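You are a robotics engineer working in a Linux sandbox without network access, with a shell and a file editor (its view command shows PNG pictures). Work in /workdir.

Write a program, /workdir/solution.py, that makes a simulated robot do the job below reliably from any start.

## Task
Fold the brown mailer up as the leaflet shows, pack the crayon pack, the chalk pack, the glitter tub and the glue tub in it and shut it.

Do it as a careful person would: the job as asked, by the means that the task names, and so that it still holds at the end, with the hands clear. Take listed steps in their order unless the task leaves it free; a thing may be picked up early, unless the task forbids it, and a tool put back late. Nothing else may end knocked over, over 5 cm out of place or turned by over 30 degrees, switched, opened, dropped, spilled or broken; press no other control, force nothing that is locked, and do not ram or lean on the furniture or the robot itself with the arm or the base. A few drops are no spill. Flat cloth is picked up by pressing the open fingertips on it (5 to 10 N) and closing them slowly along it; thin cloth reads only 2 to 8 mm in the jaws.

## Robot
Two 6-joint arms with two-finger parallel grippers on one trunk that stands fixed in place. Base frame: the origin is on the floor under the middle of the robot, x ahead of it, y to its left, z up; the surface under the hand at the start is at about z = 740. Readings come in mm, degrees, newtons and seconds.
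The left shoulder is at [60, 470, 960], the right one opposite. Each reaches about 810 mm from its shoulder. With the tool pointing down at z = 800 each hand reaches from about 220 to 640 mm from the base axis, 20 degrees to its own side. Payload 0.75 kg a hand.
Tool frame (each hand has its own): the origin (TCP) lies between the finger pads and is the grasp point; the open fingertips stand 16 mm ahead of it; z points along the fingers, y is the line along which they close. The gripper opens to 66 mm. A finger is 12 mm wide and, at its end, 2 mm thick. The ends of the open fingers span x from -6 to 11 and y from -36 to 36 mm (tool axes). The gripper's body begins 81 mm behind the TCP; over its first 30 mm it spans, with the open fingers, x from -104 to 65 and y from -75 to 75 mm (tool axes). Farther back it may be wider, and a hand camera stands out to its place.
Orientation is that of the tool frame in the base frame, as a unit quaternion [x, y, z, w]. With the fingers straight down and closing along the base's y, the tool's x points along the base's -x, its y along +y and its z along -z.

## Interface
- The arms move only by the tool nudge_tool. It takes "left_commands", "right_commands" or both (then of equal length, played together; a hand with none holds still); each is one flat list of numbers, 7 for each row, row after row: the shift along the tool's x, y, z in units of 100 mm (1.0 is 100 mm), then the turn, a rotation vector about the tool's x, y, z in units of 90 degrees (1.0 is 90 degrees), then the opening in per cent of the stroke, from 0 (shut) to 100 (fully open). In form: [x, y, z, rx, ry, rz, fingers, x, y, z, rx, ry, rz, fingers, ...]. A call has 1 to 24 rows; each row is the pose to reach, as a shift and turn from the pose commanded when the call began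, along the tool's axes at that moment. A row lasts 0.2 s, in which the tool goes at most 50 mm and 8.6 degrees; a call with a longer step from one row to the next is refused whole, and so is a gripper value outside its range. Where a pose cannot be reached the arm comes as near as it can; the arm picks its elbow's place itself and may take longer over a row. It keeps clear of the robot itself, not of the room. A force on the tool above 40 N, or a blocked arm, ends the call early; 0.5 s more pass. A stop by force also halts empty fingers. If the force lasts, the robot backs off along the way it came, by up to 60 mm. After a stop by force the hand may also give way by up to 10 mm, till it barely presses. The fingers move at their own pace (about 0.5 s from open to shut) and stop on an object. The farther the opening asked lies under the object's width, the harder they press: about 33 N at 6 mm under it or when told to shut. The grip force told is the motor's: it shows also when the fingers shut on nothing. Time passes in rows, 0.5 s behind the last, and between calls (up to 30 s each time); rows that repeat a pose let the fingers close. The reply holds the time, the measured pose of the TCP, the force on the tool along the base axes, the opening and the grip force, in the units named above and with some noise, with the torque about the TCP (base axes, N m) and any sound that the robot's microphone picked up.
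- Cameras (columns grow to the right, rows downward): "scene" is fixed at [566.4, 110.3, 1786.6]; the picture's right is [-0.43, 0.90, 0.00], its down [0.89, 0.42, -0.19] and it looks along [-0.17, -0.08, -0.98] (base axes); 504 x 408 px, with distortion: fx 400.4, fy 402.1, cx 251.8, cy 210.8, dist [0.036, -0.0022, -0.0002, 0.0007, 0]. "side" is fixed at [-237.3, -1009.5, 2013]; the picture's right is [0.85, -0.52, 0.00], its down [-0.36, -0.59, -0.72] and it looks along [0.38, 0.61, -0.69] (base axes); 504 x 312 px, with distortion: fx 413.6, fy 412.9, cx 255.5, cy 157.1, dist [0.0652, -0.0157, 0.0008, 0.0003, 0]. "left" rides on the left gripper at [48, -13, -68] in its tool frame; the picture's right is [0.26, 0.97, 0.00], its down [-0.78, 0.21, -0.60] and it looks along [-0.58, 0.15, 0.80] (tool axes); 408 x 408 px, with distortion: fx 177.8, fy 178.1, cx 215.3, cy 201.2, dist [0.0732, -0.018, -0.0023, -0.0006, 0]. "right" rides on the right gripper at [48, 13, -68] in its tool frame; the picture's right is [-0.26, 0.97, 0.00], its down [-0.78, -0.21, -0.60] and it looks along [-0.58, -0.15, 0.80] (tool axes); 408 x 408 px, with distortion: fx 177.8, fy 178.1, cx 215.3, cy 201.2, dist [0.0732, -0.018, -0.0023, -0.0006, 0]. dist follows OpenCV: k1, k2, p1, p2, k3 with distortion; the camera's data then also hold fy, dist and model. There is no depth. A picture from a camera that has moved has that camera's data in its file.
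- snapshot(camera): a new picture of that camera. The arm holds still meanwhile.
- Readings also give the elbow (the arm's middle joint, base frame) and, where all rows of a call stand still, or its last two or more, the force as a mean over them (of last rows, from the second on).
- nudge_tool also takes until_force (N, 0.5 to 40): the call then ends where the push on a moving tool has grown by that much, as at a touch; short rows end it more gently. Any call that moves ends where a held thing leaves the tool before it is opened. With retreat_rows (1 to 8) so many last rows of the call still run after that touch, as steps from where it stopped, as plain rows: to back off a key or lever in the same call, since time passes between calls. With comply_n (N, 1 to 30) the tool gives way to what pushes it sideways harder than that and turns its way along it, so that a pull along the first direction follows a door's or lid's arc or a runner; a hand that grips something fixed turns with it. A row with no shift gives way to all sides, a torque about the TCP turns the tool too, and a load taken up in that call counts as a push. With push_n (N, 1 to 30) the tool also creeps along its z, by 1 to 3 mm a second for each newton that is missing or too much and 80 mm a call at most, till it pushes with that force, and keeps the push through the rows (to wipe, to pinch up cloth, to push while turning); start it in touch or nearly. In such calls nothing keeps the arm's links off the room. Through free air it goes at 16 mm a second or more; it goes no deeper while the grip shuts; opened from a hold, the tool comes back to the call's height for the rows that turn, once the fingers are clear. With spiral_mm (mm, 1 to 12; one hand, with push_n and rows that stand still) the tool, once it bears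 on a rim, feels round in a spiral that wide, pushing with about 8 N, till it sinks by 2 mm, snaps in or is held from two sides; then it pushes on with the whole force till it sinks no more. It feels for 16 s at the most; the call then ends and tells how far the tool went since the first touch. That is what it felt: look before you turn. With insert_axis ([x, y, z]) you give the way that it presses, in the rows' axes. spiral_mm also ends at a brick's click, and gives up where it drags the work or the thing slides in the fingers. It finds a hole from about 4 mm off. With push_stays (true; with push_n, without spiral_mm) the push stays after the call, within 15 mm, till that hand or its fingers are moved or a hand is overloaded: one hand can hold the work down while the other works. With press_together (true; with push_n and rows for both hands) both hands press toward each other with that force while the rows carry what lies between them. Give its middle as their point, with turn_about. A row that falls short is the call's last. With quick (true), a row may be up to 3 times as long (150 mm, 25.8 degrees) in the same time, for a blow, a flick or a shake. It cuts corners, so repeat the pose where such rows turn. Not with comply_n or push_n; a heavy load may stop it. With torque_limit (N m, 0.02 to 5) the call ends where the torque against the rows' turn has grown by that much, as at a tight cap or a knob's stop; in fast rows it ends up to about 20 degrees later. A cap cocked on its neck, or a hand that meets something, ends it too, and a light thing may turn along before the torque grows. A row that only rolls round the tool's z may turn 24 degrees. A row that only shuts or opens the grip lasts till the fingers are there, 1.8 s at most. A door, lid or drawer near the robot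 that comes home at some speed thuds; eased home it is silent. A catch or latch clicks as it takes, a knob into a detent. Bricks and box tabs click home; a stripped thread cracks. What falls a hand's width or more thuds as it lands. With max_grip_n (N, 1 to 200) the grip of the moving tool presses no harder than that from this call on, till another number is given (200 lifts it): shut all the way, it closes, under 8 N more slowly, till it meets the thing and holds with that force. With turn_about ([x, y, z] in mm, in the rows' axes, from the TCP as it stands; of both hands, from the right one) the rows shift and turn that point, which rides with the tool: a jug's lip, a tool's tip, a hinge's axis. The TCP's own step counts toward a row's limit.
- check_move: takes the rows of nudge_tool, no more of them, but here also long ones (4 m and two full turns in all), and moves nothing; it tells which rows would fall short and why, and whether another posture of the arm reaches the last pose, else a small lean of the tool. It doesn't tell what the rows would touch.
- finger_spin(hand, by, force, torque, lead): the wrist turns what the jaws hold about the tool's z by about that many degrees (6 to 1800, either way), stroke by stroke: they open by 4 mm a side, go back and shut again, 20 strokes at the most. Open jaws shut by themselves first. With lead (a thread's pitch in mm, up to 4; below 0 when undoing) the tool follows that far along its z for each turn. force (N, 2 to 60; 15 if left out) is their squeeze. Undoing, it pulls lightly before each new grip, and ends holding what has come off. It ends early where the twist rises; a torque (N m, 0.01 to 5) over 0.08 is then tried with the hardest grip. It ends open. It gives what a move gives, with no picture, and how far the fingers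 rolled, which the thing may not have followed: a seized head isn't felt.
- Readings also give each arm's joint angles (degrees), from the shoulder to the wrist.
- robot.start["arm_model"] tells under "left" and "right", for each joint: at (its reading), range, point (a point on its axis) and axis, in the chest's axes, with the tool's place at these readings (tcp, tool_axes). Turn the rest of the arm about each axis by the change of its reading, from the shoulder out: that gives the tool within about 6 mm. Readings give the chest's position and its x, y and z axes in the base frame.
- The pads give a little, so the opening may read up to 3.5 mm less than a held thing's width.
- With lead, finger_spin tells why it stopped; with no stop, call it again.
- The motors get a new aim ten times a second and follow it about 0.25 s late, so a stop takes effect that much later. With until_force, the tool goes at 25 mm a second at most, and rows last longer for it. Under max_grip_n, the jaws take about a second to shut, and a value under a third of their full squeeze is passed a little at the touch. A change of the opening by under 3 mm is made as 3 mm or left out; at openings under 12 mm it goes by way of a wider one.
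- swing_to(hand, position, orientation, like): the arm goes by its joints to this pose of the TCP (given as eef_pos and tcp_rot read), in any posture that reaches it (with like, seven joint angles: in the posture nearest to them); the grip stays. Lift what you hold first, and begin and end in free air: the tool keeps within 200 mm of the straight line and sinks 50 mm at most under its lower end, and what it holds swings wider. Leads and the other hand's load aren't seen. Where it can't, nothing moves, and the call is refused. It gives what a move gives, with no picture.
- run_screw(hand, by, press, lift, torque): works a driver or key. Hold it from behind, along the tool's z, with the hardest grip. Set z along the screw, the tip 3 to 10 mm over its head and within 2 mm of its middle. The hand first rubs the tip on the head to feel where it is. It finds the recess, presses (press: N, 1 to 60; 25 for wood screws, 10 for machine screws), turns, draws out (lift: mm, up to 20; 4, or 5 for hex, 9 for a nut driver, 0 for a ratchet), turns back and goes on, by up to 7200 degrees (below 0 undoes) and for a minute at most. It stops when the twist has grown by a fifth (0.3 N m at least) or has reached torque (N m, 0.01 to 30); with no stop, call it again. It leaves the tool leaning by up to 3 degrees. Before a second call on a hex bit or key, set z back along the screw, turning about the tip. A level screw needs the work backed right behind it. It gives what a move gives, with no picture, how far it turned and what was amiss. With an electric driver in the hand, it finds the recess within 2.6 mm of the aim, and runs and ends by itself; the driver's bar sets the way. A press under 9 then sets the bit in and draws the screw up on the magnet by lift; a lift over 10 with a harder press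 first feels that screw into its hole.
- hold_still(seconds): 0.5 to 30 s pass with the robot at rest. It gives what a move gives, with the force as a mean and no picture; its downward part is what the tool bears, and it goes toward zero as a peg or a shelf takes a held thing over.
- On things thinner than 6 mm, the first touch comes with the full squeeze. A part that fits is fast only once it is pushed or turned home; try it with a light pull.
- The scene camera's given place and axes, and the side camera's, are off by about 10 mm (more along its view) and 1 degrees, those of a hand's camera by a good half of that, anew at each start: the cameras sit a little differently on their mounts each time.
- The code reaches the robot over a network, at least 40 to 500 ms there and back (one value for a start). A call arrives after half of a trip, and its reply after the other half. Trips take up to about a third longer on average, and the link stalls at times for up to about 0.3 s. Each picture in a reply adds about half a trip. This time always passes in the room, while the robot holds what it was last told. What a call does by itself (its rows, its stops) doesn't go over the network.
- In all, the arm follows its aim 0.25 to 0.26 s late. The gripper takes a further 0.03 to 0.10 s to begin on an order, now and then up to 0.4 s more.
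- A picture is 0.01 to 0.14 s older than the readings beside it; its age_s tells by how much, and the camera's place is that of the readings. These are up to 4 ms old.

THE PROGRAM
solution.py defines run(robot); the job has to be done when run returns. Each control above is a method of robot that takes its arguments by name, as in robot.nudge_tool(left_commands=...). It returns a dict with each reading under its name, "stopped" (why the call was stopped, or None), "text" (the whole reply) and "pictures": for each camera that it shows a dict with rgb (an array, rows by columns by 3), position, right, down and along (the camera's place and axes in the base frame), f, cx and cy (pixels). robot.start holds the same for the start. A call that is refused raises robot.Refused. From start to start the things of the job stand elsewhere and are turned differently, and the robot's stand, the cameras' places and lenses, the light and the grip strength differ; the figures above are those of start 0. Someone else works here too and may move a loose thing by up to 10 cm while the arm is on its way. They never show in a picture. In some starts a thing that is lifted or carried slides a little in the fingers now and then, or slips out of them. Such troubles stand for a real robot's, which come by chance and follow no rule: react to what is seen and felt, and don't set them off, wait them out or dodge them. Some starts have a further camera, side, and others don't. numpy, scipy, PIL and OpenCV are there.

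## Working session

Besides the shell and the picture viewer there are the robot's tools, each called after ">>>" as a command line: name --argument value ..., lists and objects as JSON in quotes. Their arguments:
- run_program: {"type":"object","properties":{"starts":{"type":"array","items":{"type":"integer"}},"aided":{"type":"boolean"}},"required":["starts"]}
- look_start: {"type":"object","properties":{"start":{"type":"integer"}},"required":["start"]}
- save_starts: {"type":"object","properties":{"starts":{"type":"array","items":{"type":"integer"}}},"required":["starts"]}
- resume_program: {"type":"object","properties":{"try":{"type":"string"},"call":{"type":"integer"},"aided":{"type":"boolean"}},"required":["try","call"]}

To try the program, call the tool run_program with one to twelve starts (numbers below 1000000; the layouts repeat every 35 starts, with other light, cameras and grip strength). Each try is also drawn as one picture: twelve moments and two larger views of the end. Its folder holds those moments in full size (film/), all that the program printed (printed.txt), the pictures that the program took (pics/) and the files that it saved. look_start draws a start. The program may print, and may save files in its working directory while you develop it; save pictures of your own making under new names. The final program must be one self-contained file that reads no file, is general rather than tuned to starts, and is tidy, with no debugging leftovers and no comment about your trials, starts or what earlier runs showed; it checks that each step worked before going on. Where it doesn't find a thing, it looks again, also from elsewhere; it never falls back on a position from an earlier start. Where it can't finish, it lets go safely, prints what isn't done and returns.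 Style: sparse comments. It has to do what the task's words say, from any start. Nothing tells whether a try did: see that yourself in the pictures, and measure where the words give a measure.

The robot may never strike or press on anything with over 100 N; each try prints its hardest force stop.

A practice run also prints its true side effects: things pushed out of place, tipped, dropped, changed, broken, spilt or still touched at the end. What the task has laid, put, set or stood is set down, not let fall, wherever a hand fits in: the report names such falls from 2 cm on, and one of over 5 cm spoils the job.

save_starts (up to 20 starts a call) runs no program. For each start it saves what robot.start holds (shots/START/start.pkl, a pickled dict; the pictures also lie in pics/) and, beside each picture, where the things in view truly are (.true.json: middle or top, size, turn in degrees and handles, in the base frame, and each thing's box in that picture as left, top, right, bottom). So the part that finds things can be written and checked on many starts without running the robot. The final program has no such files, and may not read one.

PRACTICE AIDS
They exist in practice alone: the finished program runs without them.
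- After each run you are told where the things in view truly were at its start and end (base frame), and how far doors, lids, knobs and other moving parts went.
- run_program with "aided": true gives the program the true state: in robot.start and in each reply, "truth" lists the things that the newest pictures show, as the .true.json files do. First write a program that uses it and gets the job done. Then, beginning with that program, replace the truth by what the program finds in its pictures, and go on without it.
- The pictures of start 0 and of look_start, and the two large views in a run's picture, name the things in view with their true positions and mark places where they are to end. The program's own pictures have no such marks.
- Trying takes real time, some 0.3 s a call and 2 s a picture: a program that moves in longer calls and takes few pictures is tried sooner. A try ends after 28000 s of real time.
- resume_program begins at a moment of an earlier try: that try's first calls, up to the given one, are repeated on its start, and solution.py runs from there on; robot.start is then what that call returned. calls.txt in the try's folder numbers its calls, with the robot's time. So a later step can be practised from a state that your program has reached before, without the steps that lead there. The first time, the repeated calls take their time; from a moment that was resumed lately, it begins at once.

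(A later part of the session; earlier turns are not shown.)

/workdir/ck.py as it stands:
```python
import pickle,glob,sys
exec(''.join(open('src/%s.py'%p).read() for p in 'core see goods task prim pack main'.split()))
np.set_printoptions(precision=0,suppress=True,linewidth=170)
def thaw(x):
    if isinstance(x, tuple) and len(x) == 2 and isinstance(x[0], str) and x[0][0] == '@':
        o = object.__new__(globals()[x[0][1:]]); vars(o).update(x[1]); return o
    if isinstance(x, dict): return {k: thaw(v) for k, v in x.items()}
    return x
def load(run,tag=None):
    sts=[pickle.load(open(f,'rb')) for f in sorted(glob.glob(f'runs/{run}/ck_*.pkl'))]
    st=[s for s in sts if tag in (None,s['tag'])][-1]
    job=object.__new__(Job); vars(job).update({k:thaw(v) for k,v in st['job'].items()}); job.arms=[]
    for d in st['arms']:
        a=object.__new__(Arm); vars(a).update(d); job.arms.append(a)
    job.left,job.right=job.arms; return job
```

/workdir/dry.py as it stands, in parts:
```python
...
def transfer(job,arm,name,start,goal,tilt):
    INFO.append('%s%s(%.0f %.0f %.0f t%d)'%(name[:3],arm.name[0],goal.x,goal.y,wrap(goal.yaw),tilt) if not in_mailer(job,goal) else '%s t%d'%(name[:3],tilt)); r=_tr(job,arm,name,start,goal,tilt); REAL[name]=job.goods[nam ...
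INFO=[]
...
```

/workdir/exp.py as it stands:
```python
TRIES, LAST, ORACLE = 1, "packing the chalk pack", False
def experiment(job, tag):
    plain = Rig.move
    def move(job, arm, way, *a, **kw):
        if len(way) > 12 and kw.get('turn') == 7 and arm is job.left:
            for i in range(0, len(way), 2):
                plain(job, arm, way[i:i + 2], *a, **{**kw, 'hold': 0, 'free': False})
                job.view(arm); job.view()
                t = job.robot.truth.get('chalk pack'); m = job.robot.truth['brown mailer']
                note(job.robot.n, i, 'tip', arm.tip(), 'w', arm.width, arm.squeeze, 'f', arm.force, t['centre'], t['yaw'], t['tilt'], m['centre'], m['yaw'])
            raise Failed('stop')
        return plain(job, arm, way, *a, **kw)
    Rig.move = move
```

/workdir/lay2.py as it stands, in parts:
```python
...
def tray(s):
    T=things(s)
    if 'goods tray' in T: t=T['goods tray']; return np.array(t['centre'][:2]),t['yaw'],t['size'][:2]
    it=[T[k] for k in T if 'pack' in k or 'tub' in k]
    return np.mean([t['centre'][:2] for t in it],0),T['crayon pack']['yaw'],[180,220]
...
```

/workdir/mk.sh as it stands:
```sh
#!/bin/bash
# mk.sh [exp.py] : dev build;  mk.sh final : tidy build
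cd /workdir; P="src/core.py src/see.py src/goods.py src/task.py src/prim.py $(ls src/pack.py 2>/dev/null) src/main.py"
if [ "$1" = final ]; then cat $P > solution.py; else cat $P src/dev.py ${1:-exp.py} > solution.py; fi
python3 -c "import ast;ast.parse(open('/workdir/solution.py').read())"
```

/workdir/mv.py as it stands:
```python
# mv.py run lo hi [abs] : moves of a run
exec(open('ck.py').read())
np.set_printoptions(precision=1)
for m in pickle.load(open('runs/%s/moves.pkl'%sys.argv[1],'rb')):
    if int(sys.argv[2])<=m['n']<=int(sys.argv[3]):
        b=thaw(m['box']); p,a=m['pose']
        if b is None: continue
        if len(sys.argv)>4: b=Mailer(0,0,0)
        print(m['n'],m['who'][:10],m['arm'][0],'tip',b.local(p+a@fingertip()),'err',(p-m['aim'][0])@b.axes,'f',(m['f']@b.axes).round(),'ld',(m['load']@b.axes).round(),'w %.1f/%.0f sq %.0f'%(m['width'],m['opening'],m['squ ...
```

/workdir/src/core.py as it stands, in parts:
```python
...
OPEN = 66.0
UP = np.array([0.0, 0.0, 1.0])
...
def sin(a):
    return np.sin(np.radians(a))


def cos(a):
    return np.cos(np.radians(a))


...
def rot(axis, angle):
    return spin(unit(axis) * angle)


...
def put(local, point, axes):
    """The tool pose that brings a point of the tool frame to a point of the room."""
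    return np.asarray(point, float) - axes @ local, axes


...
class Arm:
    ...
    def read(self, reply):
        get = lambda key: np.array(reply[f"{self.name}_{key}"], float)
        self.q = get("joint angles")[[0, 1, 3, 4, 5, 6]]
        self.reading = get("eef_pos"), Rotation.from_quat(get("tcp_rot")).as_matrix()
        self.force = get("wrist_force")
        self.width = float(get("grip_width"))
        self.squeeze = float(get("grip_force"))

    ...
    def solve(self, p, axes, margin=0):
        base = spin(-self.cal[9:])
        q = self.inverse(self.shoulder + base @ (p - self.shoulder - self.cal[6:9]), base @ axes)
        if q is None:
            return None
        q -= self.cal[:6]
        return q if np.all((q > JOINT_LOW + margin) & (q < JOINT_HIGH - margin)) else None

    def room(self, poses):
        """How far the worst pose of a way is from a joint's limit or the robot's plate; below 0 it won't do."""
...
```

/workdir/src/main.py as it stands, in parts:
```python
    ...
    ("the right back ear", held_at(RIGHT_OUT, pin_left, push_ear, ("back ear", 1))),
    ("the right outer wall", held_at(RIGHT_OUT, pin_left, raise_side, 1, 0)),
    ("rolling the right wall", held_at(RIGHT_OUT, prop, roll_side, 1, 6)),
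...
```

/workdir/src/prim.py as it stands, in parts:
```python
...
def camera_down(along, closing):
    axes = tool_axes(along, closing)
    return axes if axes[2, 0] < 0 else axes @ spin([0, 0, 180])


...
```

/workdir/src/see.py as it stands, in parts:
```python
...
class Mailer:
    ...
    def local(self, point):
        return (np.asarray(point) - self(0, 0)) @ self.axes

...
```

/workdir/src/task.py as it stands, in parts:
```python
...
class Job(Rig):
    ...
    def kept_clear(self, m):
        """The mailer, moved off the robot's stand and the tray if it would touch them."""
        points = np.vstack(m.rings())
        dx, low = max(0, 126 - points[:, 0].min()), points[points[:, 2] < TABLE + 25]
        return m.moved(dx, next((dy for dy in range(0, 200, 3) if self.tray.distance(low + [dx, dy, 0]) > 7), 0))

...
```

```bash
cd /workdir && cat src/see.py
```

```text
# ---------------------------------------------------------------- the mailer's shape

def mirrored(half):
    return half + [(-u, v) for u, v in half[::-1]]


def cut_panels():
    """name: (parent, a point on the crease, the flat panel's way out from it, convex outline)"""
    tuck = [(86.3, 244.3), (86.3, 279), (81, 292.5), (67, 298.7)]
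    panels = {
        "floor": (None, (0, 61.5), (0, -1), mirrored([(103.3, -62.5), (103.3, 62.5)])),
        "front": ("floor", (0, -61.5), (0, -1), mirrored([(100, -124), (100, -61.5)])),
        "back": ("floor", (0, 61.5), (0, 1), mirrored([(100, 61.5), (100, 124.6)])),
        "lid": ("back", (0, 124.6), (0, 1), mirrored([(92, 124.6), (92, 244.3)])),
        "tuck": ("lid", (0, 244.3), (0, 1), mirrored(tuck)),
    }
    ear = [(100, 65), (155.5, 65), (155.5, 106), (131, 119.7), (100, 122)]
    wing = [(92, 126.5), (103, 130), (115, 136.5), (133, 158), (144.3, 178), (144.3, 217.3), (92, 235.3)]
    for s in (1, -1):
        for name, parent, u, outline in (
                ("outer", "floor", 103.3, [(103.3, -62.7), (166.3, -62.7), (166.3, 62.7), (103.3, 62.7)]),
                ("top", ("outer", s), 166.3, [(166.3, -58.5), (173.1, -58.4), (173.1, 58.4), (166.3, 58.5)]),
                ("inner", ("top", s), 173.1, [(173.1, -58.4), (232.3, -55.8), (232.3, 55.8), (173.1, 58.4)]),
                ("front ear", "front", 100, [(a, -b) for a, b in ear[::-1]]),
                ("back ear", "back", 100, ear),
                ("wing", "lid", 92, wing)):
            panels[name, s] = parent, (s * u, 0), (s, 0), [(s * a, b) for a, b in outline[::s]]
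    return panels


PANELS = cut_panels()
NAMES = list(PANELS)
HALF_THICK = 1.5


def panel_sides(outline):
    a = np.array(outline, float)
    along = np.roll(a, -1, 0) - a
    length = np.linalg.norm(along, axis=1)
    along /= length[:, None]
    return a, along, np.column_stack([along[:, 1], -along[:, 0]]), length


SIDES = [panel_sides(PANELS[name][3]) for name in NAMES]


def edge_samples(spacing=6):
    """Rows of panel, u, v, outward u, outward v, and whether the edge is a slot's."""
    rows = []
    for index, (name, sides) in enumerate(zip(NAMES, SIDES)):
        for corner, along, out, length in zip(*sides):
            n = int((length - 3) / spacing)
            for t in (np.arange(n) + 0.5) / max(n, 1) * (length - 3) + 1.5:
                u, v = corner + along * t
                notch = name == "front" and abs(u) < 13 and v < -120
                tab = abs(u) > 232 and 20 < abs(v) < 46
                if not notch and not tab:
                    rows.append((index, u, v, *out, 0))
    rows += [(0, s * u, t * v, s * d, 0, 1) for s in (1, -1) for t in (1, -1)
             for u, d in ((92.7, 1), (97.3, -1)) for v in (24, 30, 36, 42)]
    return np.array(rows)


SAMPLES = edge_samples()
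RINGS = [np.vstack([c + np.outer(np.arange(0, n, 20), a) for c, a, _, n in zip(*sides)]) for sides in SIDES]


class Mailer:
    def __init__(self, x, y, yaw, angles=None, z=TABLE):
        self.x, self.y, self.yaw, self.z = x, y, yaw, z
        self.angles = dict(angles or dict.fromkeys(NAMES, 0.0))
        self.axes = rot(UP, yaw)
        self.u, self.v = self.axes[:, 0], self.axes[:, 1]

    def __call__(self, u, v, w=0.0):
        return np.array([self.x, self.y, self.z]) + self.axes @ [u, v, w]

    def local(self, point):
        return (np.asarray(point) - self(0, 0)) @ self.axes

    def moved(self, dx=0, dy=0, turn=0, dz=0):
        return Mailer(self.x + dx, self.y + dy, self.yaw + turn, self.angles, self.z + dz)

    def bent(self, angles):
        return Mailer(self.x, self.y, self.yaw, {**self.angles, **angles}, self.z)

    def frames(self):
        """For each panel, the turn and shift from the flat blank's (u, v, 0) to the room."""
        out = {None: (self.axes, self(0, 0, HALF_THICK))}
        for name, (parent, (u, v), (du, dv), _) in PANELS.items():
            axes, origin = out[parent]
            fold, pivot = spin(np.array([dv, -du, 0]) * self.angles[name]), np.array([u, v, 0.0])
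            out[name] = axes @ fold, origin + axes @ (pivot - fold @ pivot)
        return np.array([out[n][0] for n in NAMES]), np.array([out[n][1] for n in NAMES])

    def point(self, name, u, v, w=0.0):
        axes, origins = self.frames()
        return origins[NAMES.index(name)] + axes[NAMES.index(name)] @ [u, v, w]

    def rings(self):
        return [origin + ring @ axes.T[:2] for axes, origin, ring in zip(*self.frames(), RINGS)]

    def label(self, eye):
        """The corners of the lid's printed label, if it faces the eye."""
        axes, origin = (part[NAMES.index("lid")] for part in self.frames())
        corners = origin + np.array(mirrored([(74, 138), (74, 231)])) @ axes.T[:2]
        return [corners] if (eye - origin) @ axes[:, 2] < 0 else []

    def apart(self, other):
        """How far the floor's corners lie from the other one's."""
        return max(np.linalg.norm((self(u, v) - other(u, v))[:2]) for u, v in PANELS["floor"][3])

    def distance(self, points):
        return self.gaps(points).min()

    def gaps(self, points):
        """How near each point comes to the card."""
        nearest = np.inf
        for axes, origin, (corner, _, normal, _) in zip(*self.frames(), SIDES):
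            local = (points - origin) @ axes
            beside = np.maximum((local[:, :2] @ normal.T - (corner * normal).sum(1)).max(1), 0)
            nearest = np.minimum(nearest, np.hypot(beside, local[:, 2]))
        return nearest - HALF_THICK

    def hits(self, eye, points):
        """How far along each ray (1 at its point) each panel is met; inf where it is missed."""
        out = []
        for axes, origin, (corner, _, normal, _) in zip(*self.frames(), SIDES):
            start, ray = (eye - origin) @ axes, (points - eye) @ axes
            t = -start[2] / np.where(np.abs(ray[:, 2]) < 1e-6, 1e-6, ray[:, 2])
            spot = start[:2] + t[:, None] * ray[:, :2]
            inside = (spot @ normal.T - (corner * normal).sum(1) < 0.5).all(1)
            out.append(np.where(inside & (t > 0), t, np.inf))
        return np.array(out).T


# ---------------------------------------------------------------- pictures

def sample(image, pixels):
    return map_coordinates(image, [pixels[..., 1], pixels[..., 0]], order=1, mode="nearest")


def dot(a, b):
    return (a * b).sum(-1)


class View:
    def __init__(self, picture, arm=None, white=None):
        self.picture, self.arm, self.rgb = picture, arm, picture["rgb"]
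        self.given = np.array(picture["position"]), np.column_stack([picture[k] for k in ("right", "down", "along")])
        if arm:
            self.q, self.tool = arm.q.copy(), arm.reading
        smooth = cv2.GaussianBlur(self.rgb.astype(np.float32), (0, 0), 0.7)
        self.warmth = np.log((smooth[..., 0] + 8) / (smooth[..., 2] + 8))
        self.green = np.log((smooth[..., 1] + 8) / (smooth[..., 2] + 8)) - self.warmth / 2
        self.light = smooth.mean(2)
        self.pose = self.given
        self.white = white or self.table_colour()
        warm = np.clip((self.warmth - self.white[0] - 0.27) / 0.12, -1, 1)
        self.card_or_table = (warm * (self.light > np.where(warm > 0, 0.1, 0.6) * self.white[1])).astype(np.float32)
        self.card = cv2.resize(self.card_or_table, None, fx=0.5, fy=0.5, interpolation=cv2.INTER_AREA)

    def table_colour(self):
        bright = self.light > 0.6 * np.percentile(self.light, 90)
        counts, edges = np.histogram(self.warmth[bright], 24, (-0.35, 0.25))
        warmth = edges[np.convolve(counts, [1, 2, 1], "same").argmax()]
        return warmth, np.median(self.light[bright & (np.abs(self.warmth - warmth) < 0.05)])

    def placed(self, mount, cal=None):
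        """The camera's true pose, for an error of its mount and a calibration of its arm."""
        p, axes = self.given
        if not self.arm:
            return p + mount[:3], spin(mount[3:]) @ axes
        tool = self.tool[1]
        return self.arm.correct(self.q, p + tool @ mount[:3], spin(tool @ mount[3:]) @ axes, cal)

    def project(self, points, pose=None):
        p, axes = pose or self.pose
        local = (points - p) @ axes
        depth = np.maximum(local[..., 2], 1e-3)
        x, y = np.clip(local[..., 0] / depth, -2, 2), np.clip(local[..., 1] / depth, -2, 2)
        c = self.picture
        k1, k2, p1, p2 = c.get("dist", np.zeros(4))[:4]
        r2 = np.minimum(x * x + y * y, 3.5)
        k = 1 + k1 * r2 + k2 * r2 * r2
        return np.stack([c["f"] * (x * k + 2 * p1 * x * y + p2 * (r2 + 2 * x * x)) + c["cx"],
                         c.get("fy", c["f"]) * (y * k + 2 * p2 * x * y + p1 * (r2 + 2 * y * y)) + c["cy"]], -1)

    def holds(self, pixels, border=3):
        return ((pixels > border) & (pixels < np.array(self.rgb.shape[1::-1]) - 1 - border)).all(-1)

    def from_above(self, image, corner, size, scale, height):
        """An image resampled on a level plane; rows run along x and columns along y."""
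        x, y = np.meshgrid(*(c + scale * np.arange(n) for c, n in zip(corner, size)), indexing="ij")
        pixels = self.project(np.stack([x, y, np.full_like(x, height)], -1)).astype(np.float32)
        return cv2.remap(image, pixels[..., 0], pixels[..., 1], cv2.INTER_LINEAR)

    def silhouette(self, mailer):
        """The mailer's shape in this view, at half the picture's size."""
        mask = np.zeros(self.card.shape, np.uint8)
        for ring in mailer.rings():
            cv2.fillPoly(mask, [np.round(self.project(ring) * 4 - 2).astype(np.int32)], 1, shift=3)
        return mask

    def leave_out(self, points):
        """Take no account of the part of the picture that these points span."""
        if np.all((points - self.pose[0]) @ self.pose[1][:, 2] > 15):
            cv2.fillConvexPoly(self.card, cv2.convexHull(np.int32(self.project(points) / 2)), 0)

    def agreement(self, mailer):
        """The share of card and bare table, in and around the mailer's shape, that is where it should be."""
        mask = self.silhouette(mailer)
        around = cv2.dilate(mask, np.ones((9, 9))) - cv2.dilate(mask, np.ones((3, 3)))
        signed = self.card * (cv2.erode(mask, np.ones((3, 3))) - around.astype(np.float32))
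        return signed[signed > 0].sum() / (np.abs(signed).sum() + 5)


def peaks(strength, offsets, floor):
    """For each row, the place of the highest peak to a fraction of a step, and whether it counts."""
    rows, best = np.arange(len(strength)), strength.argmax(1)
    top = strength[rows, best]
    near = (best[:, None] + np.arange(-3, 4)).clip(0, len(offsets) - 1)
    weight = np.maximum(strength[rows[:, None], near] - 0.5 * top[:, None], 0) + 1e-9
    return dot(weight, offsets[near]) / weight.sum(1), (top > floor) & (best > 0) & (best < len(offsets) - 1)


def image_normals(view, pose, points, tangents):
    pixels = view.project(points, pose)
    along = view.project(points + 0.2 * tangents, pose) - pixels
    return pixels, along[:, ::-1] * [-1, 1] / (np.linalg.norm(along, axis=1, keepdims=True) + 1e-9)


class Outline:
    """The card's edges against the table or the room, as found near where a view should show them."""

    def __init__(self, view, mailer, reach):
        eye = view.pose[0]
        index = SAMPLES[:, 0].astype(int)
        axes, origins = (a[index] for a in mailer.frames())
        local = np.column_stack([SAMPLES[:, 1:3], np.zeros(len(index))])
        middle = origins + np.einsum("nij,nj->ni", axes, local)
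        out, face = np.einsum("nij,nj->ni", axes[:, :, :2], SAMPLES[:, 3:5]), axes[:, :, 2]
        tangent, distance = np.cross(face, out), np.linalg.norm(middle - eye, axis=1)
        across = np.cross(tangent, middle - eye)
        across *= (np.sign(dot(across, out)) / np.linalg.norm(across, axis=1))[:, None]
        local[:, 2] = np.where(dot(across, face) > 0, 1, -1) * np.where(dot(face, eye - middle) * dot(across, face) > 0, 1.5, 0.8)
        points = middle + face * local[:, 2:]
        pixels, normals = image_normals(view, view.pose, points, tangent)
        normals *= np.sign(dot(normals, view.project(points + across) - pixels))[:, None]
        beside = mailer.hits(eye, points + across * (0.8 + 2.5 * distance / view.picture["f"])[:, None])
        slot = SAMPLES[:, 5] > 0
        beside[slot, 0] = np.inf
        self.expected = (np.isinf(beside).all(1) & view.holds(pixels) & (dot(across, out) > 0.12)
                         & ~(slot & (distance > 2 * view.picture["f"])))
        offsets = np.arange(-reach - 3, reach + 3.1, 0.5)
        line = pixels[self.expected, None] + normals[self.expected, None] * offsets[:, None]
        warmth, light = sample(view.warmth, line), sample(view.light, line)
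        clear = (light[:, 12:] > np.maximum(0.7 * light[:, :-12], 40)) & (warmth[:, :-12] - warmth[:, 12:] > 0.16)
        strength = (warmth[:, 4:-8] - warmth[:, 8:-4]) * cv2.dilate(clear.astype(np.uint8), np.ones((1, 5)))
        found, good = peaks(strength * (1 - 0.3 * (offsets[6:-6] / reach) ** 2), offsets[6:-6], 0.08)
        keep = np.flatnonzero(self.expected)[good]
        self.view, self.index, self.local, self.normals = view, index[keep], local[keep], normals[keep]
        self.pixels = pixels[keep] + self.normals * found[good, None]

    def misfit(self, frames, pose):
        points = frames[1][self.index] + np.einsum("nij,nj->ni", frames[0][self.index], self.local)
        return dot(self.view.project(points, pose) - self.pixels, self.normals)


def adjust(misfit, x, spread, scale, rounds=3, noise=0.7):
    """Robust least squares with a prior about zero. Returns the parameters and their deviations."""
    for _ in range(rounds):
        error = misfit(x)
        slope = np.column_stack([(misfit(x + 0.02 * e) - error) / 0.02 for e in np.eye(len(x))])
        weight = 1 / (1 + (error / scale) ** 2) / noise ** 2
        normal = slope.T @ (slope * weight[:, None]) + np.diag(spread ** -2.0)
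        x = x - np.linalg.solve(normal, slope.T @ (weight * error) + x / spread ** 2)
    return x, np.sqrt(np.diag(np.linalg.inv(normal)))


def match_flat(view, image, outlines, height, yaws, middle, reach, scale=4.0, band=5, depth=0, inner=0.4):
    """The best (x, y, yaw) of a level shape in an image that is 1 on it and -1 beside it, and how well it agrees.

    The sides that show below a shape with a depth count neither way; inner is what its middle counts.
    """
    skirt = (view.pose[0][:2] - middle[:2]) * depth / (view.pose[0][2] - height + depth)
    half = int((max(np.linalg.norm(outline, axis=1).max() for outline in outlines) + np.abs(skirt).max()) / scale) + band + 2
    steps = half + int(reach / scale)
    corner = np.array(middle[:2]) - steps * scale
    seen, ring = view.from_above(image, corner, (2 * steps + 1,) * 2, scale, height), np.ones((2 * band + 1,) * 2)
    best = -np.inf, None
    for yaw in yaws:
        top, whole = np.zeros((2, 2 * half + 1, 2 * half + 1), np.uint8)
        for outline in outlines:
            spots = outline @ rot(UP, yaw)[:2, :2].T
            for mask, points in ((top, spots), (whole, np.vstack([spots, spots + skirt]))):
                cv2.fillConvexPoly(mask, cv2.convexHull(np.int32((points[:, ::-1] / scale + half) * 16)), 1, shift=4)
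        on, beside = top + cv2.erode(top, ring) * (inner - 1.0), cv2.dilate(whole, ring) - whole
        score = cv2.matchTemplate(seen, np.float32(on / on.sum() - beside / beside.sum()), cv2.TM_CCORR) / 2
        i, j = np.unravel_index(score.argmax(), score.shape)
        if score[i, j] > best[0]:
            best = score[i, j], (*(corner + scale * (np.array([i, j]) + half)), yaw)
    return best[::-1]


def match_blank(view, yaws, middle, reach):
    place, score = match_flat(view, view.card_or_table, [sides[0] for sides in SIDES], TABLE + 3, yaws, middle, reach)
    return Mailer(*place), score


def finger_edges(width):
    """Points and directions along the fingers' outlines, in the tool frame."""
    points, tangents = [], []
    for a, b, n in (((16.5, 17.9, -20), (9.7, 3.2, 13.8), 14), ((7.5, 0.05, 16.3), (1, 0.05, 15.8), 5),
                    ((-1.66, 0.34, 12.95), (-23, 6.3, -45), 16)):
        points.append(np.linspace(a, b, n) + [0, width / 2, 0])
        tangents.append(np.tile(unit(np.subtract(b, a)), (n, 1)))
    points, tangents = np.vstack(points), np.vstack(tangents)
    return np.vstack([points, points * [1, -1, 1]]), np.vstack([tangents, tangents * [-1, 1, -1]])


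def find_mount(views, width):
    """How a hand camera sits on its gripper, from the open fingers in its pictures."""
    view, light = views[0], np.mean([v.light for v in views], 0)
    (p, axes), (eye, look) = view.tool, view.given
    pose = lambda m: (axes.T @ (eye - p) + m[:3], spin(m[3:]) @ axes.T @ look)
    points, tangents = finger_edges(width)
    normals = image_normals(view, pose(np.zeros(6)), points, tangents)[1]
    shifts = np.stack(np.meshgrid(*[np.arange(-20, 20.1, 2)] * 3), -1).reshape(-1, 1, 3)
    pixels = view.project(points - shifts, pose(np.zeros(6)))
    contrast = np.clip(sample(light, pixels + 3 * normals) - sample(light, pixels - 3 * normals), -50, 50)
    inside = view.holds(pixels)
    mount = np.r_[shifts[(dot(contrast, inside) / (inside.sum(1) + 15)).argmax(), 0], 0, 0, 0]
    for reach in (10, 6, 3):
        pixels, normals = image_normals(view, pose(mount), points, tangents)
        offsets = np.arange(-reach - 1, reach + 1.1, 0.5)
        profile = sample(light, pixels[:, None] + normals[:, None] * offsets[:, None])
        found, good = peaks(profile[:, 4:] - profile[:, :-4], offsets[2:-2], 12)
        good &= view.holds(pixels)
        misfit = lambda m: (dot(view.project(points, pose(m)) - pixels, normals) - found)[good]
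        mount = adjust(misfit, mount, np.array([7, 7, 7, 0.5, 0.5, 0.5]), reach / 4, noise=0.4)[0]
    need((np.abs(misfit(mount)) < 1).sum() >= 35, "a hand camera does not show its fingers")
    return mount


ARM_SPREAD = np.array([1, 1, 1, 2.5, 2.5, 3.5, 4, 4, 2, 0.4, 0.4, 0.1])
SCENE_SPREAD = np.array([10, 10, 15, 1, 1, 1.0])


def calibrate(arms, scene, views, blank):
    """Fit both arms' errors, the scene camera's and the blank's place to pictures of the flat blank."""
    for arm in arms:
        arm.mount = find_mount([v for v in views if v.arm is arm], arm.width)
    mounts = {arm: arm.mount for arm in arms}
    spread = np.r_[40, 40, 5, SCENE_SPREAD, np.tile(np.r_[ARM_SPREAD, 0.3, 0.3, 0.3, 0.3, 0.3, 0.3], 2)]
    part = {arm: slice(9 + 18 * i, 27 + 18 * i) for i, arm in enumerate(arms)}

    def placed(view, x):
        if not view.arm:
            return view.placed(x[3:9])
        return view.placed(mounts[view.arm] + x[part[view.arm]][12:], x[part[view.arm]][:12])

    def misfit(x):
        frames = blank.moved(*x[:3]).frames()
        return np.concatenate([o.misfit(frames, placed(o.view, x)) for o in outlines])

    x, outlines = np.zeros(len(spread)), []
    for view in [scene] + views:
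        view.pose = placed(view, x)
        outlines.append(lock_on(view, blank.moved(*x[:3])))
        x = adjust(misfit, x, spread, 6 if len(outlines) < 7 else 3, rounds=2)[0]
    for reach in (5, 3):
        for view in [scene] + views:
            view.pose = placed(view, x)
        outlines = [Outline(view, blank.moved(*x[:3]), reach) for view in [scene] + views]
        x = adjust(misfit, x, spread, 0.7)[0]
    frames = blank.moved(*x[:3]).frames()
    for arm in arms:
        agree = [(np.abs(o.misfit(frames, placed(o.view, x))) < 1).sum() for o in outlines if o.view.arm is arm]
        need(sum(n > 40 for n in agree) >= 3, f"the {arm.name} hand's pictures do not agree on the blank")
        arm.cal, arm.mount = x[part[arm]][:12], mounts[arm] + x[part[arm]][12:]
    return x[3:9], blank.moved(*x[:3])


def lock_on(view, blank):
    """The flat blank's edges in a view whose pose is only roughly known."""
    found = match_blank(view, blank.yaw + np.arange(-9, 10, 3), blank(0, 0), 60)[0]
    back = blank.axes @ found.axes.T
    p, axes = blank(0, 0) + back @ (view.pose[0] - found(0, 0)), back @ view.pose[1]
    pose = lambda m: (p + m[:3], spin(m[3:]) @ axes)
    m, frames = np.zeros(6), blank.frames()
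    for reach in (10, 7, 5, 3):
        view.pose = pose(m)
        outline = Outline(view, blank, reach)
        m = adjust(lambda m: outline.misfit(frames, pose(m)), m, np.array([10, 10, 10, 2.5, 2.5, 2.5]), reach / 4)[0]
    return outline


def search_place(view, mailer):
    """The mailer's place in the view from above, wherever it has been moved nearby."""
    scale, half, steps = 4.0, 100, 140
    middle = mailer(0, 0)[:2]
    seen = view.from_above(view.card_or_table, middle - steps * scale, (2 * steps + 1,) * 2, scale, TABLE)
    best = -np.inf, mailer
    for turn in range(-48, 49, 4):
        mask = cv2.resize(view.silhouette(mailer.moved(turn=turn)), None, fx=2, fy=2).astype(np.float32)
        shape = view.from_above(mask, middle - half * scale, (2 * half + 1,) * 2, scale, TABLE)
        score = cv2.matchTemplate(seen, shape, cv2.TM_CCORR)
        i, j = np.unravel_index(score.argmax(), score.shape)
        if score[i, j] - abs(turn) / 4 > best[0]:
            best = score[i, j] - abs(turn) / 4, mailer.moved((i + half - steps) * scale, (j + half - steps) * scale, turn)
    return best[1]


def match_shape(views, mailer, hinges):
    """Move and bend the model till it covers the most card and the least table; hinges maps creases to their ranges."""
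    score = lambda m: sum((v.card * v.silhouette(m)).sum() * (1 if v.arm else 8) for v in views)
    best = score(mailer)
    for step in (8, 3):
        for name, (low, high) in hinges.items():
            angles = np.arange(low, high + 1, 7) if step == 8 else mailer.angles[name] + np.array([-3, 3])
            now = mailer.angles[name]
            value, angle = max((score(mailer.bent({name: a})) - abs(a - now) / 2, a) for a in angles)
            if value > best + 10:
                mailer = mailer.bent({name: angle})
                best = score(mailer)
        for _ in range(6):
            moves = [mailer.moved(*(s * step * d)) for d in np.diag([1, 1, 0.4]) for s in (1, -1)]
            values = [score(m) for m in moves]
            if max(values) < best + 10:
                break
            best, mailer = max(values), moves[np.argmax(values)]
    return mailer


def match_edges(views, mailer, worked):
    """Fit the model to its outline. What the first view's arm is off by there goes into the model."""
    edge_on = ("lid", "tuck") if abs(mailer.angles["lid"]) < 15 else ()
    hinges = [name for name, angle in mailer.angles.items() if name in worked or angle not in (0, 90) and name not in edge_on]
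    n, poses = 4 + len(hinges), [view.pose for view in views]
    model = lambda x: mailer.moved(*x[:4]).bent({name: mailer.angles[name] + d for name, d in zip(hinges, x[4:])})
    spread = [8, 8, 3, 1.5 if views[0].arm else 0.1] + [10 if name in worked else 4 for name in hinges]
    for view in views:
        spread += [0.1 if view is views[0] else 2.5] * 3 + ([0.5, 0.5, 0.3] if view.arm else [0.1] * 3)
    centres = [eye + 100 * axes[:, 2] if view.arm else mailer(0, 0) for view, (eye, axes) in zip(views, poses)]

    def placed(i, x):
        shift, turn = x[n + 6 * i:][:3], spin(x[n + 6 * i:][3:6])
        return centres[i] + shift + turn @ (poses[i][0] - centres[i]), turn @ poses[i][1]

    def misfit(x):
        frames = model(x).frames()
        return np.concatenate([outline.misfit(frames, placed(i, x)) for i, outline in enumerate(outlines)])

    x = np.zeros(len(spread))
    for reach in (10, 6, 3):
        for i, view in enumerate(views):
            view.pose = placed(i, x)
        outlines = [Outline(view, model(x), reach if view.arm else min(reach, 4)) for view in views]
        x, deviation = adjust(misfit, x, np.array(spread), reach / 4)
    for view, pose in zip(views, poses):
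        view.pose = pose
    x[4:n] *= deviation[4:n] < [4 if name in worked else 1.2 for name in hinges]
    return model(x)
```

```bash
cat /tmp/bash_jobs.1000/30773ab7dd9d/stdout; cd /workdir; head -3 tmp/d1.txt | cut -c1-250
```

```text
0 t 830 calls 301 looks 114 ['roll_side:-7'] [] crar(290 0 90 t0) cra t10 char(290 0 90 t0) cha t10 glir(290 0 -90 t0) gli t10 glur(290 0 -90 t0) glu t0
1 t 823 calls 296 looks 114 ['roll_side:-7'] [] crar(290 0 90 t0) cra t10 char(290 0 90 t0) cha t10 glir(290 0 90 t0) gli t20 glur(290 0 90 t0) glu t0
2 t 833 calls 302 looks 114 ['roll_side:-7'] [] crar(290 0 -90 t0) cra t10 char(290 0 90 t0) cha t10 glir(290 0 -90 t0) gli t10 glur(290 0 -90 t0) glu t0
3 t 830 calls 299 looks 114 ['roll_side:-7'] [] crar(290 0 90 t0) cra t10 char(290 0 90 t0) cha t10 glir(290 0 -90 t0) gli t20 glur(290 0 -90 t0) glu t0
4 t 803 calls 289 looks 114 ['roll_side:-7'] [] crar(290 0 90 t0) cra t10 char(290 0 90 t0) cha t10 glir(290 0 -90 t0) gli t10 glu t20
5 t 843 calls 302 looks 114 ['roll_side:-7'] [] crar(290 0 90 t-10) cra t10 char(290 0 -90 t0) cha t10 glir(290 0 -90 t0) gli t20 glur(290 0 -90 t0) glu t0
6 t 835 calls 300 looks 114 ['roll_side:-7'] [] crar(290 0 -90 t0) cra t10 char(290 0 -90 t0) cha t10 glir(290 0 -90 t0) gli t20 glur(290 0 -90 t0) glu t0
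7 t 840 calls 305 looks 118 ['roll_side:-7'] [] crar(290 0 90 t0) cra t10 char(290 0 90 t0) cha t10 glir(290 0 90 t0) gli t10 glur(290 0 90 t0) glu t0
8 t 825 calls 297 looks 114 ['roll_side:-7'] [] crar(290 0 90 t0) cra t10 char(290 0 90 t0) cha t10 glir(290 0 90 t0) gli t20 glur(290 0 90 t0) glu t0
9 t 826 calls 299 looks 114 ['roll_side:-7'] [] crar(290 0 90 t0) cra t10 char(290 0 90 t0) cha t10 glir(290 0 90 t0) gli t20 glur(290 0 90 t0) glu t0
10 t 836 calls 302 looks 114 ['roll_side:-7'] [] crar(290 0 90 t0) cra t10 char(290 0 90 t0) cha t10 glir(290 0 -90 t0) gli t10 glur(290 0 -90 t0) glu t0
11 t 841 calls 305 looks 118 ['roll_side:-7'] [] crar(290 0 90 t0) cra t10 char(290 0 90 t0) cha t10 glir(290 0 90 t0) gli t10 glur(290 0 90 t0) glu t0
12 t 844 calls 307 looks 118 ['roll_side:-7'] [] crar(290 0 90 t0) cra t10 char(290 0 90 t0) cha t10 glir(290 0 -90 t0) gli t20 glur(290 0 -90 t0) glu t0
13 t 826 calls 297 looks 114 ['roll_side:-7'] [] crar(290 0 90 t0) cra t10 char(290 0 90 t0) cha t10 glir(290 0 90 t0) gli t20 glur(290 0 90 t0) glu t0
14 t 800 calls 286 looks 118 ['roll_side:-7'] ['ght inner wall y269: goods 5', 'the right wall y269: goods 5'] crar(270 60 -180 t-10) cra t10 char(270 60 0 t10) cha t10 gli t20 glu t20
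15 t 824 calls 299 looks 114 ['roll_side:-7'] [] crar(290 0 90 t0) cra t10 char(290 0 90 t0) cha t10 glir(290 0 -90 t0) gli t10 glur(290 0 -90 t0) glu t0
16 t 826 calls 298 looks 114 ['roll_side:-7'] [] crar(290 0 90 t0) cra t10 char(290 0 90 t0) cha t10 glir(290 0 90 t0) gli t10 glur(290 0 90 t0) glu t0
17 t 806 calls 290 looks 114 ['prop:1', 'roll_side:-7'] ['ght inner wall y314: goods 5', 'the right wall y314: goods 5'] crar(290 0 0 t10) cra t10 char(290 0 0 t20) cha t10 gli t20 glur(290 0 90 t0) glu t0
18 t 830 calls 301 looks 114 ['roll_side:-7'] [] crar(290 0 90 t0) cra t10 char(290 0 90 t0) cha t10 glir(290 0 -90 t0) gli t20 glur(290 0 -90 t0) glu t0
19 t 820 calls 297 looks 114 ['roll_side:-7'] [] crar(290 0 90 t0) cra t10 char(290 0 90 t0) cha t10 glir(290 0 90 t0) gli t10 glur(290 0 90 t0) glu t0
20 t 830 calls 299 looks 114 ['roll_side:-7'] [] crar(290 0 90 t0) cra t10 char(290 0 90 t0) cha t10 glir(290 0 -90 t0) gli t20 glur(290 0 -90 t0) glu t0
21 t 835 calls 300 looks 114 ['roll_side:-7'] [] crar(290 0 90 t0) cra t10 char(290 0 90 t0) cha t10 glir(290 0 90 t0) gli t20 glur(290 0 90 t0) glu t0
22 t 843 calls 308 looks 118 ['roll_side:-7'] [] crar(290 0 90 t0) cra t10 char(290 0 90 t0) cha t10 glir(290 0 -90 t0) gli t10 glur(290 0 -90 t0) glu t0
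23 t 804 calls 289 looks 114 ['roll_side:-7'] [] crar(290 0 135 t0) cra t0 char(290 0 135 t0) cha t0 glir(290 20 -90 t0) gli t20 glu t-20
24 t 820 calls 297 looks 114 ['roll_side:-7'] [] crar(290 0 90 t0) cra t10 char(290 0 90 t0) cha t10 glir(290 0 90 t0) gli t20 glur(290 0 90 t0) glu t0
25 t 827 calls 297 looks 114 ['roll_side:-7'] [] crar(290 0 90 t0) cra t10 char(290 0 90 t0) cha t10 glir(290 0 90 t0) gli t20 glur(290 0 90 t-10) glu t0
26 t 798 calls 289 looks 114 ['roll_side:-7'] ['ght inner wall y278: goods 5', 'the right wall y278: goods 5'] cra t0 char(330 -40 90 t0) cha t0 glir(290 -40 90 t0) gli t10 glur(290 -40 90 t0) glu t0
27 t 833 calls 301 looks 114 ['roll_side:-7'] [] crar(290 0 -90 t0) cra t10 char(290 0 -90 t0) cha t10 glir(290 0 -90 t0) gli t10 glur(290 0 -90 t0) glu t0
28 t 847 calls 308 looks 118 ['roll_side:-7'] [] crar(290 0 90 t0) cra t10 char(290 0 90 t0) cha t10 glir(290 0 -90 t0) gli t20 glur(290 0 -90 t0) glu t0
29 t 846 calls 307 looks 118 ['roll_side:-7'] [] crar(290 0 90 t0) cra t10 char(290 0 90 t0) cha t10 glir(290 0 90 t0) gli t20 glur(290 0 90 t0) glu t0
30 t 827 calls 299 looks 114 ['roll_side:-7'] [] crar(290 0 90 t0) cra t10 char(290 0 90 t0) cha t10 glir(290 0 -90 t0) gli t10 glur(290 0 -90 t0) glu t0
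31 t 826 calls 297 looks 114 ['roll_side:-7'] [] crar(290 0 90 t0) cra t10 char(290 0 90 t0) cha t10 glir(290 0 90 t0) gli t20 glur(290 0 90 t0) glu t0
32 t 837 calls 301 looks 114 ['roll_side:-7'] [] crar(290 0 -90 t-20) cra t10 char(290 0 90 t-10) cha t10 glir(290 0 -90 t0) gli t20 glur(290 0 -90 t0) glu t0
33 t 848 calls 303 looks 114 ['roll_side:-7'] ['the back wall y294: goods 5', 'ght inner wall y302: goods 5', 'the right wall y302: goods 5'] crar(290 0 90 t10) cra t10 char(290 0 -90 t-30) cha t10 glir(290 0 90 t0) gli t20 glur(2
34 t 825 calls 298 looks 114 ['roll_side:-7'] [] crar(290 0 90 t0) cra t10 char(290 0 90 t0) cha t10 glir(290 0 90 t0) gli t20 glur(290 0 90 t0) glu t0
0 t 833 calls 301 looks 114 ['roll_side:-7'] [] crar(290 0 90 t0) cra t10 char(290 0 90 t0) cha t10 glir(290 0 -90 t0) gli t20 glur(290 0 -90 t0) glu t0
1 t 823 calls 296 looks 114 ['roll_side:-7'] [] crar(290 0 90 t0) cra t10 char(290 0 90 t0) cha t10 glir(290 0 90 t0) gli t20 glur(290 0 90 t0) glu t0
2 t 836 calls 302 looks 114 ['roll_side:-7'] [] crar(290 0 90 t0) cra t10 char(290 0 90 t0) cha t10 glir(290 0 -90 t0) gli t10 glur(290 0 90 t0) glu t0
3 t 825 calls 298 looks 114 ['roll_side:-7'] [] crar(290 0 90 t0) cra t10 char(290 0 90 t0) cha t10 glir(290 0 90 t0) gli t10 glur(290 0 -90 t0) glu t0
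4 t 821 calls 297 looks 118 ['roll_side:-7'] [] crar(290 0 90 t0) cra t10 char(290 0 90 t0) cha t10 glir(290 0 -90 t0) gli t20 glu t20
5 t 833 calls 300 looks 114 ['roll_side:-7'] [] crar(290 0 90 t-10) cra t10 char(290 0 -90 t0) cha t10 glir(290 0 -90 t0) gli t20 glur(290 0 -90 t0) glu t0
6 t 832 calls 299 looks 114 ['roll_side:-7'] [] crar(290 0 -90 t0) cra t10 char(290 0 -90 t0) cha t10 glir(290 0 -90 t0) gli t20 glur(290 0 90 t0) glu t0
7 t 840 calls 305 looks 118 ['roll_side:-7'] [] crar(290 0 90 t0) cra t10 char(290 0 90 t0) cha t10 glir(290 0 90 t0) gli t10 glur(290 0 90 t0) glu t0
8 t 840 calls 305 looks 118 ['roll_side:-7'] [] crar(290 0 90 t0) cra t10 char(290 0 90 t0) cha t10 glir(290 0 90 t0) gli t10 glur(290 0 90 t0) glu t0
9 t 826 calls 298 looks 114 ['roll_side:-7'] [] crar(290 0 90 t0) cra t10 char(290 0 90 t0) cha t10 glir(290 0 90 t0) gli t20 glur(290 0 90 t0) glu t0
10 t 829 calls 301 looks 114 ['roll_side:-7'] [] crar(290 0 90 t0) cra t10 char(290 0 90 t0) cha t10 glir(290 0 -90 t0) gli t20 glur(290 0 -90 t0) glu t0
11 t 844 calls 305 looks 118 ['roll_side:-7'] [] crar(290 0 90 t0) cra t10 char(290 0 90 t0) cha t10 glir(290 0 90 t0) gli t20 glur(290 0 90 t0) glu t0
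12 t 844 calls 307 looks 118 ['roll_side:-7'] [] crar(290 0 90 t0) cra t10 char(290 0 90 t0) cha t10 glir(290 0 -90 t0) gli t20 glur(290 0 -90 t0) glu t0
13 t 826 calls 297 looks 114 ['roll_side:-7'] [] crar(290 0 90 t0) cra t10 char(290 0 90 t0) cha t10 glir(290 0 90 t0) gli t20 glur(290 0 90 t0) glu t0
14 t 800 calls 286 looks 118 ['roll_side:-7'] [] crar(270 60 -180 t-10) cra t10 char(270 60 0 t0) cha t10 gli t20 glu t20
15 t 827 calls 299 looks 114 ['roll_side:-7'] [] crar(290 0 90 t0) cra t10 char(290 0 90 t0) cha t10 glir(290 0 -90 t0) gli t20 glur(290 0 -90 t0) glu t0
16 t 825 calls 298 looks 114 ['roll_side:-7'] [] crar(290 0 90 t0) cra t10 char(290 0 90 t0) cha t10 glir(290 0 90 t0) gli t10 glur(290 0 90 t0) glu t0
17 t 806 calls 290 looks 114 ['prop:0', 'roll_side:-7'] ['ght inner wall y314: goods 5', 'the right wall y314: goods 5'] crar(290 0 -180 t-10) cra t10 char(290 0 0 t20) cha t10 gli t20 glur(290 0 90 t0) glu t0
18 t 828 calls 301 looks 114 ['roll_side:-7'] [] crar(290 0 90 t0) cra t10 char(290 0 90 t0) cha t10 glir(290 0 -90 t0) gli t10 glur(290 0 -90 t0) glu t0
19 t 831 calls 299 looks 114 ['roll_side:-7'] [] crar(290 0 90 t0) cra t10 char(290 0 90 t0) cha t10 glir(290 0 90 t0) gli t20 glur(290 0 90 t0) glu t0
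20 t 831 calls 299 looks 114 ['roll_side:-7'] [] crar(290 0 90 t0) cra t10 char(290 0 90 t0) cha t10 glir(290 0 -90 t0) gli t20 glur(290 0 -90 t0) glu t0
21 t 824 calls 297 looks 114 ['roll_side:-7'] [] crar(290 0 90 t0) cra t10 char(290 0 90 t0) cha t10 glir(290 0 90 t0) gli t20 glur(290 0 90 t0) glu t0
22 t 846 calls 308 looks 118 ['roll_side:-7'] [] crar(290 0 90 t0) cra t10 char(290 0 90 t0) cha t10 glir(290 0 -90 t0) gli t20 glur(290 0 -90 t0) glu t0
23 t 803 calls 289 looks 114 ['roll_side:-7'] [] crar(290 0 135 t0) cra t0 char(290 0 135 t0) cha t0 glir(290 20 -90 t0) gli t20 glu t-20
24 t 828 calls 299 looks 114 ['roll_side:-7'] [] crar(290 0 90 t0) cra t10 char(290 0 90 t0) cha t10 glir(290 0 90 t0) gli t10 glur(290 0 90 t0) glu t0
25 t 825 calls 297 looks 114 ['roll_side:-7'] [] crar(290 0 90 t0) cra t10 char(290 0 90 t0) cha t10 glir(290 0 90 t0) gli t10 glur(290 0 90 t-10) glu t0
26 t 799 calls 289 looks 114 ['roll_side:-7'] ['ght inner wall y278: goods 5', 'the right wall y278: goods 5'] cra t0 char(330 -40 90 t0) cha t0 glir(290 -40 90 t0) gli t10 glur(290 -40 90 t0) glu t0
27 t 834 calls 301 looks 114 ['roll_side:-7'] [] crar(290 0 -90 t0) cra t10 char(290 0 -90 t0) cha t10 glir(290 0 -90 t0) gli t10 glur(290 0 -90 t0) glu t0
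28 t 848 calls 308 looks 118 ['roll_side:-7'] [] crar(290 0 90 t0) cra t10 char(290 0 90 t0) cha t10 glir(290 0 -90 t0) gli t20 glur(290 0 -90 t0) glu t0
29 t 846 calls 307 looks 118 ['roll_side:-7'] [] crar(290 0 90 t0) cra t10 char(290 0 90 t0) cha t10 glir(290 0 90 t0) gli t20 glur(290 0 90 t0) glu t0
30 t 827 calls 299 looks 114 ['roll_side:-7'] [] crar(290 0 90 t0) cra t10 char(290 0 90 t0) cha t10 glir(290 0 -90 t0) gli t10 glur(290 0 -90 t0) glu t0
31 t 823 calls 297 looks 114 ['roll_side:-7'] [] crar(290 0 90 t0) cra t10 char(290 0 90 t0) cha t10 glir(290 0 90 t0) gli t10 glur(290 0 90 t0) glu t0
32 t 834 calls 301 looks 114 ['roll_side:-7'] [] crar(290 0 -90 t-20) cra t10 char(290 0 90 t-10) cha t10 glir(290 0 -90 t0) gli t10 glur(290 0 -90 t0) glu t0
33 t 839 calls 301 looks 114 ['roll_side:-7'] ['the back wall y294: goods 5', 'ght inner wall y302: goods 5', 'the right wall y302: goods 5'] crar(290 0 90 t10) cra t10 char(290 0 -90 t-30) cha t10 glir(290 0 90 t0) gli t20 glur(2
34 t 825 calls 298 looks 114 ['roll_side:-7'] [] crar(290 0 90 t0) cra t10 char(290 0 90 t0) cha t10 glir(290 0 90 t0) gli t20 glur(290 0 90 t0) glu t0
   35 tmp/d1.txt
   35 tmp/d2.txt
   70 total
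0 t 830 calls 301 looks 114 ['roll_side:-7'] [] crar(290 0 90 t0) cra t10 char(290 0 90 t0) cha t10 glir(290 0 -90 t0) gli t10 glur(290 0 -90 t0) glu t0
1 t 823 calls 296 looks 114 ['roll_side:-7'] [] crar(290 0 90 t0) cra t10 char(290 0 90 t0) cha t10 glir(290 0 90 t0) gli t20 glur(290 0 90 t0) glu t0
2 t 833 calls 302 looks 114 ['roll_side:-7'] [] crar(290 0 -90 t0) cra t10 char(290 0 90 t0) cha t10 glir(290 0 -90 t0) gli t10 glur(290 0 -90 t0) glu t0
```

```bash
cd /workdir && cat > tmp/c17.py <<'E'
exec(open('ck.py').read())
job=load('098_start52','the right outer wall'); arm=job.right; print(job.box.x,job.box.y,job.box.yaw,job.tray.x,job.tray.y,job.tray.yaw)
def at(m, wall, w, L):
    along = -UP * cos(L) + m.u * sin(L)
    axes = rot(along, 16) @ camera_down(along, m.v)
    rear, depth = np.sign(axes[:, 1] @ m.v), np.arange(75)
    p = put(np.array([9.3, -rear * OPEN / 2, 16]), m(-137, 0, w), axes)[0]
    u, v, h = m.local(p + np.column_stack([-0.7 - 0.365 * depth, rear * (OPEN / 2 + 0.1 * depth), 16 - depth]) @ axes.T).T
    return p - m.v * (v - 63 - h / np.tan(np.radians(wall)))[(h < 60) & (abs(u) < 155)].min(), axes, OPEN
for st in ((385,215,85),(365,215,85),(345,215,85),(385,215,75),(385,215,95)):
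    m=job.kept_clear(Mailer(*st,job.box.angles))
    print(st,'%.0f %.0f'%(m.x,m.y),[(L,round(arm.room([at(m,65,9,L),at(m,91,2,L)]),1)) for L in (38,43,47,50)], arm.solve(*at(m,91,2,43)[:2],-9))
E
python3 tmp/c17.py; python3 mv.py 098_start52 0 999 | grep " prop\| bear" | cut -c1-120 | head -12
```

```text
383.36947183107003 275.73356830231097 84.97699476615688 420.0 -58.0 163
(385, 215, 85) 385 278 [(38, np.float64(6.9)), (43, np.float64(8.8)), (47, np.float64(8.3)), (50, np.float64(7.1))] [ 61.  60.  60.  43.  24. -44.]
(365, 215, 85) 365 284 [(38, np.float64(7.9)), (43, np.float64(9.7)), (47, np.float64(6.4)), (50, np.float64(5.2))] [ 63.  59.  62.  42.  22. -42.]
(345, 215, 85) 345 290 [(38, np.float64(3.2)), (43, np.float64(2.6)), (47, np.float64(1.6)), (50, np.float64(0.8))] [ 65.  58.  63.  41.  20. -40.]
(385, 215, 75) 385 293 [(38, np.float64(5.3)), (43, np.float64(7.7)), (47, np.float64(1.0)), (50, -1)] [ 66.  61.  57.  20.  18. -11.]
(385, 215, 95) 385 260 [(38, np.float64(6.1)), (43, np.float64(7.6)), (47, np.float64(8.3)), (50, np.float64(8.6))] [ 55.  61.  57.  50.  34. -61.]
247 prop l tip [ 21.7 -60.5  34.1] err [ 1.6 -0.2 -3.4] f [2. 3. 8.] ld [ 0.  0. -8.] w 1.9/0 sq 30
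248 prop r tip [-202.    -2.4   55.1] err [-2.7  2.5 -9.6] f [ 5. -1. -7.] ld [0. 0. 0.] w 59.9/60 sq 0
249 prop r tip [-181.1   75.2   70.1] err [ 0.4  1.6 -6.8] f [12. -7. -9.] ld [0. 0. 0.] w 65.9/66 sq 0
252 prop r tip [-123.1   35.4   22.9] err [3.7 3.2 5.4] f [-15.   8.   4.] ld [0. 0. 0.] w 65.9/66 sq 0
253 prop r tip [-126.8   35.2   17.5] err [0.1 2.9 0.1] f [ 2. -0.  4.] ld [0. 0. 0.] w 65.9/66 sq 0
254 prop r tip [-126.7   33.3   17.4] err [ 0.2  1.2 -0.1] f [-3.  3.  4.] ld [0. 0. 0.] w 65.9/66 sq 0
255 prop r tip [-128.    32.4    8.4] err [-1.1  0.4 -3. ] f [ 9. -2. 19.] ld [  0.   0. -18.] w 65.5/66 sq 0
256 prop l tip [ 22.8 -63.   96.9] err [ 0.3 -2.4 -0.2] f [-0. -1. -8.] ld [0. 0. 0.] w 43.7/44 sq 0
```

```bash
cd /workdir && echo 'TRIES, LAST, ORACLE = 4, None, False' > exp.py && ./mk.sh && cp -r src old/src_100
```

```text
(no output)
```

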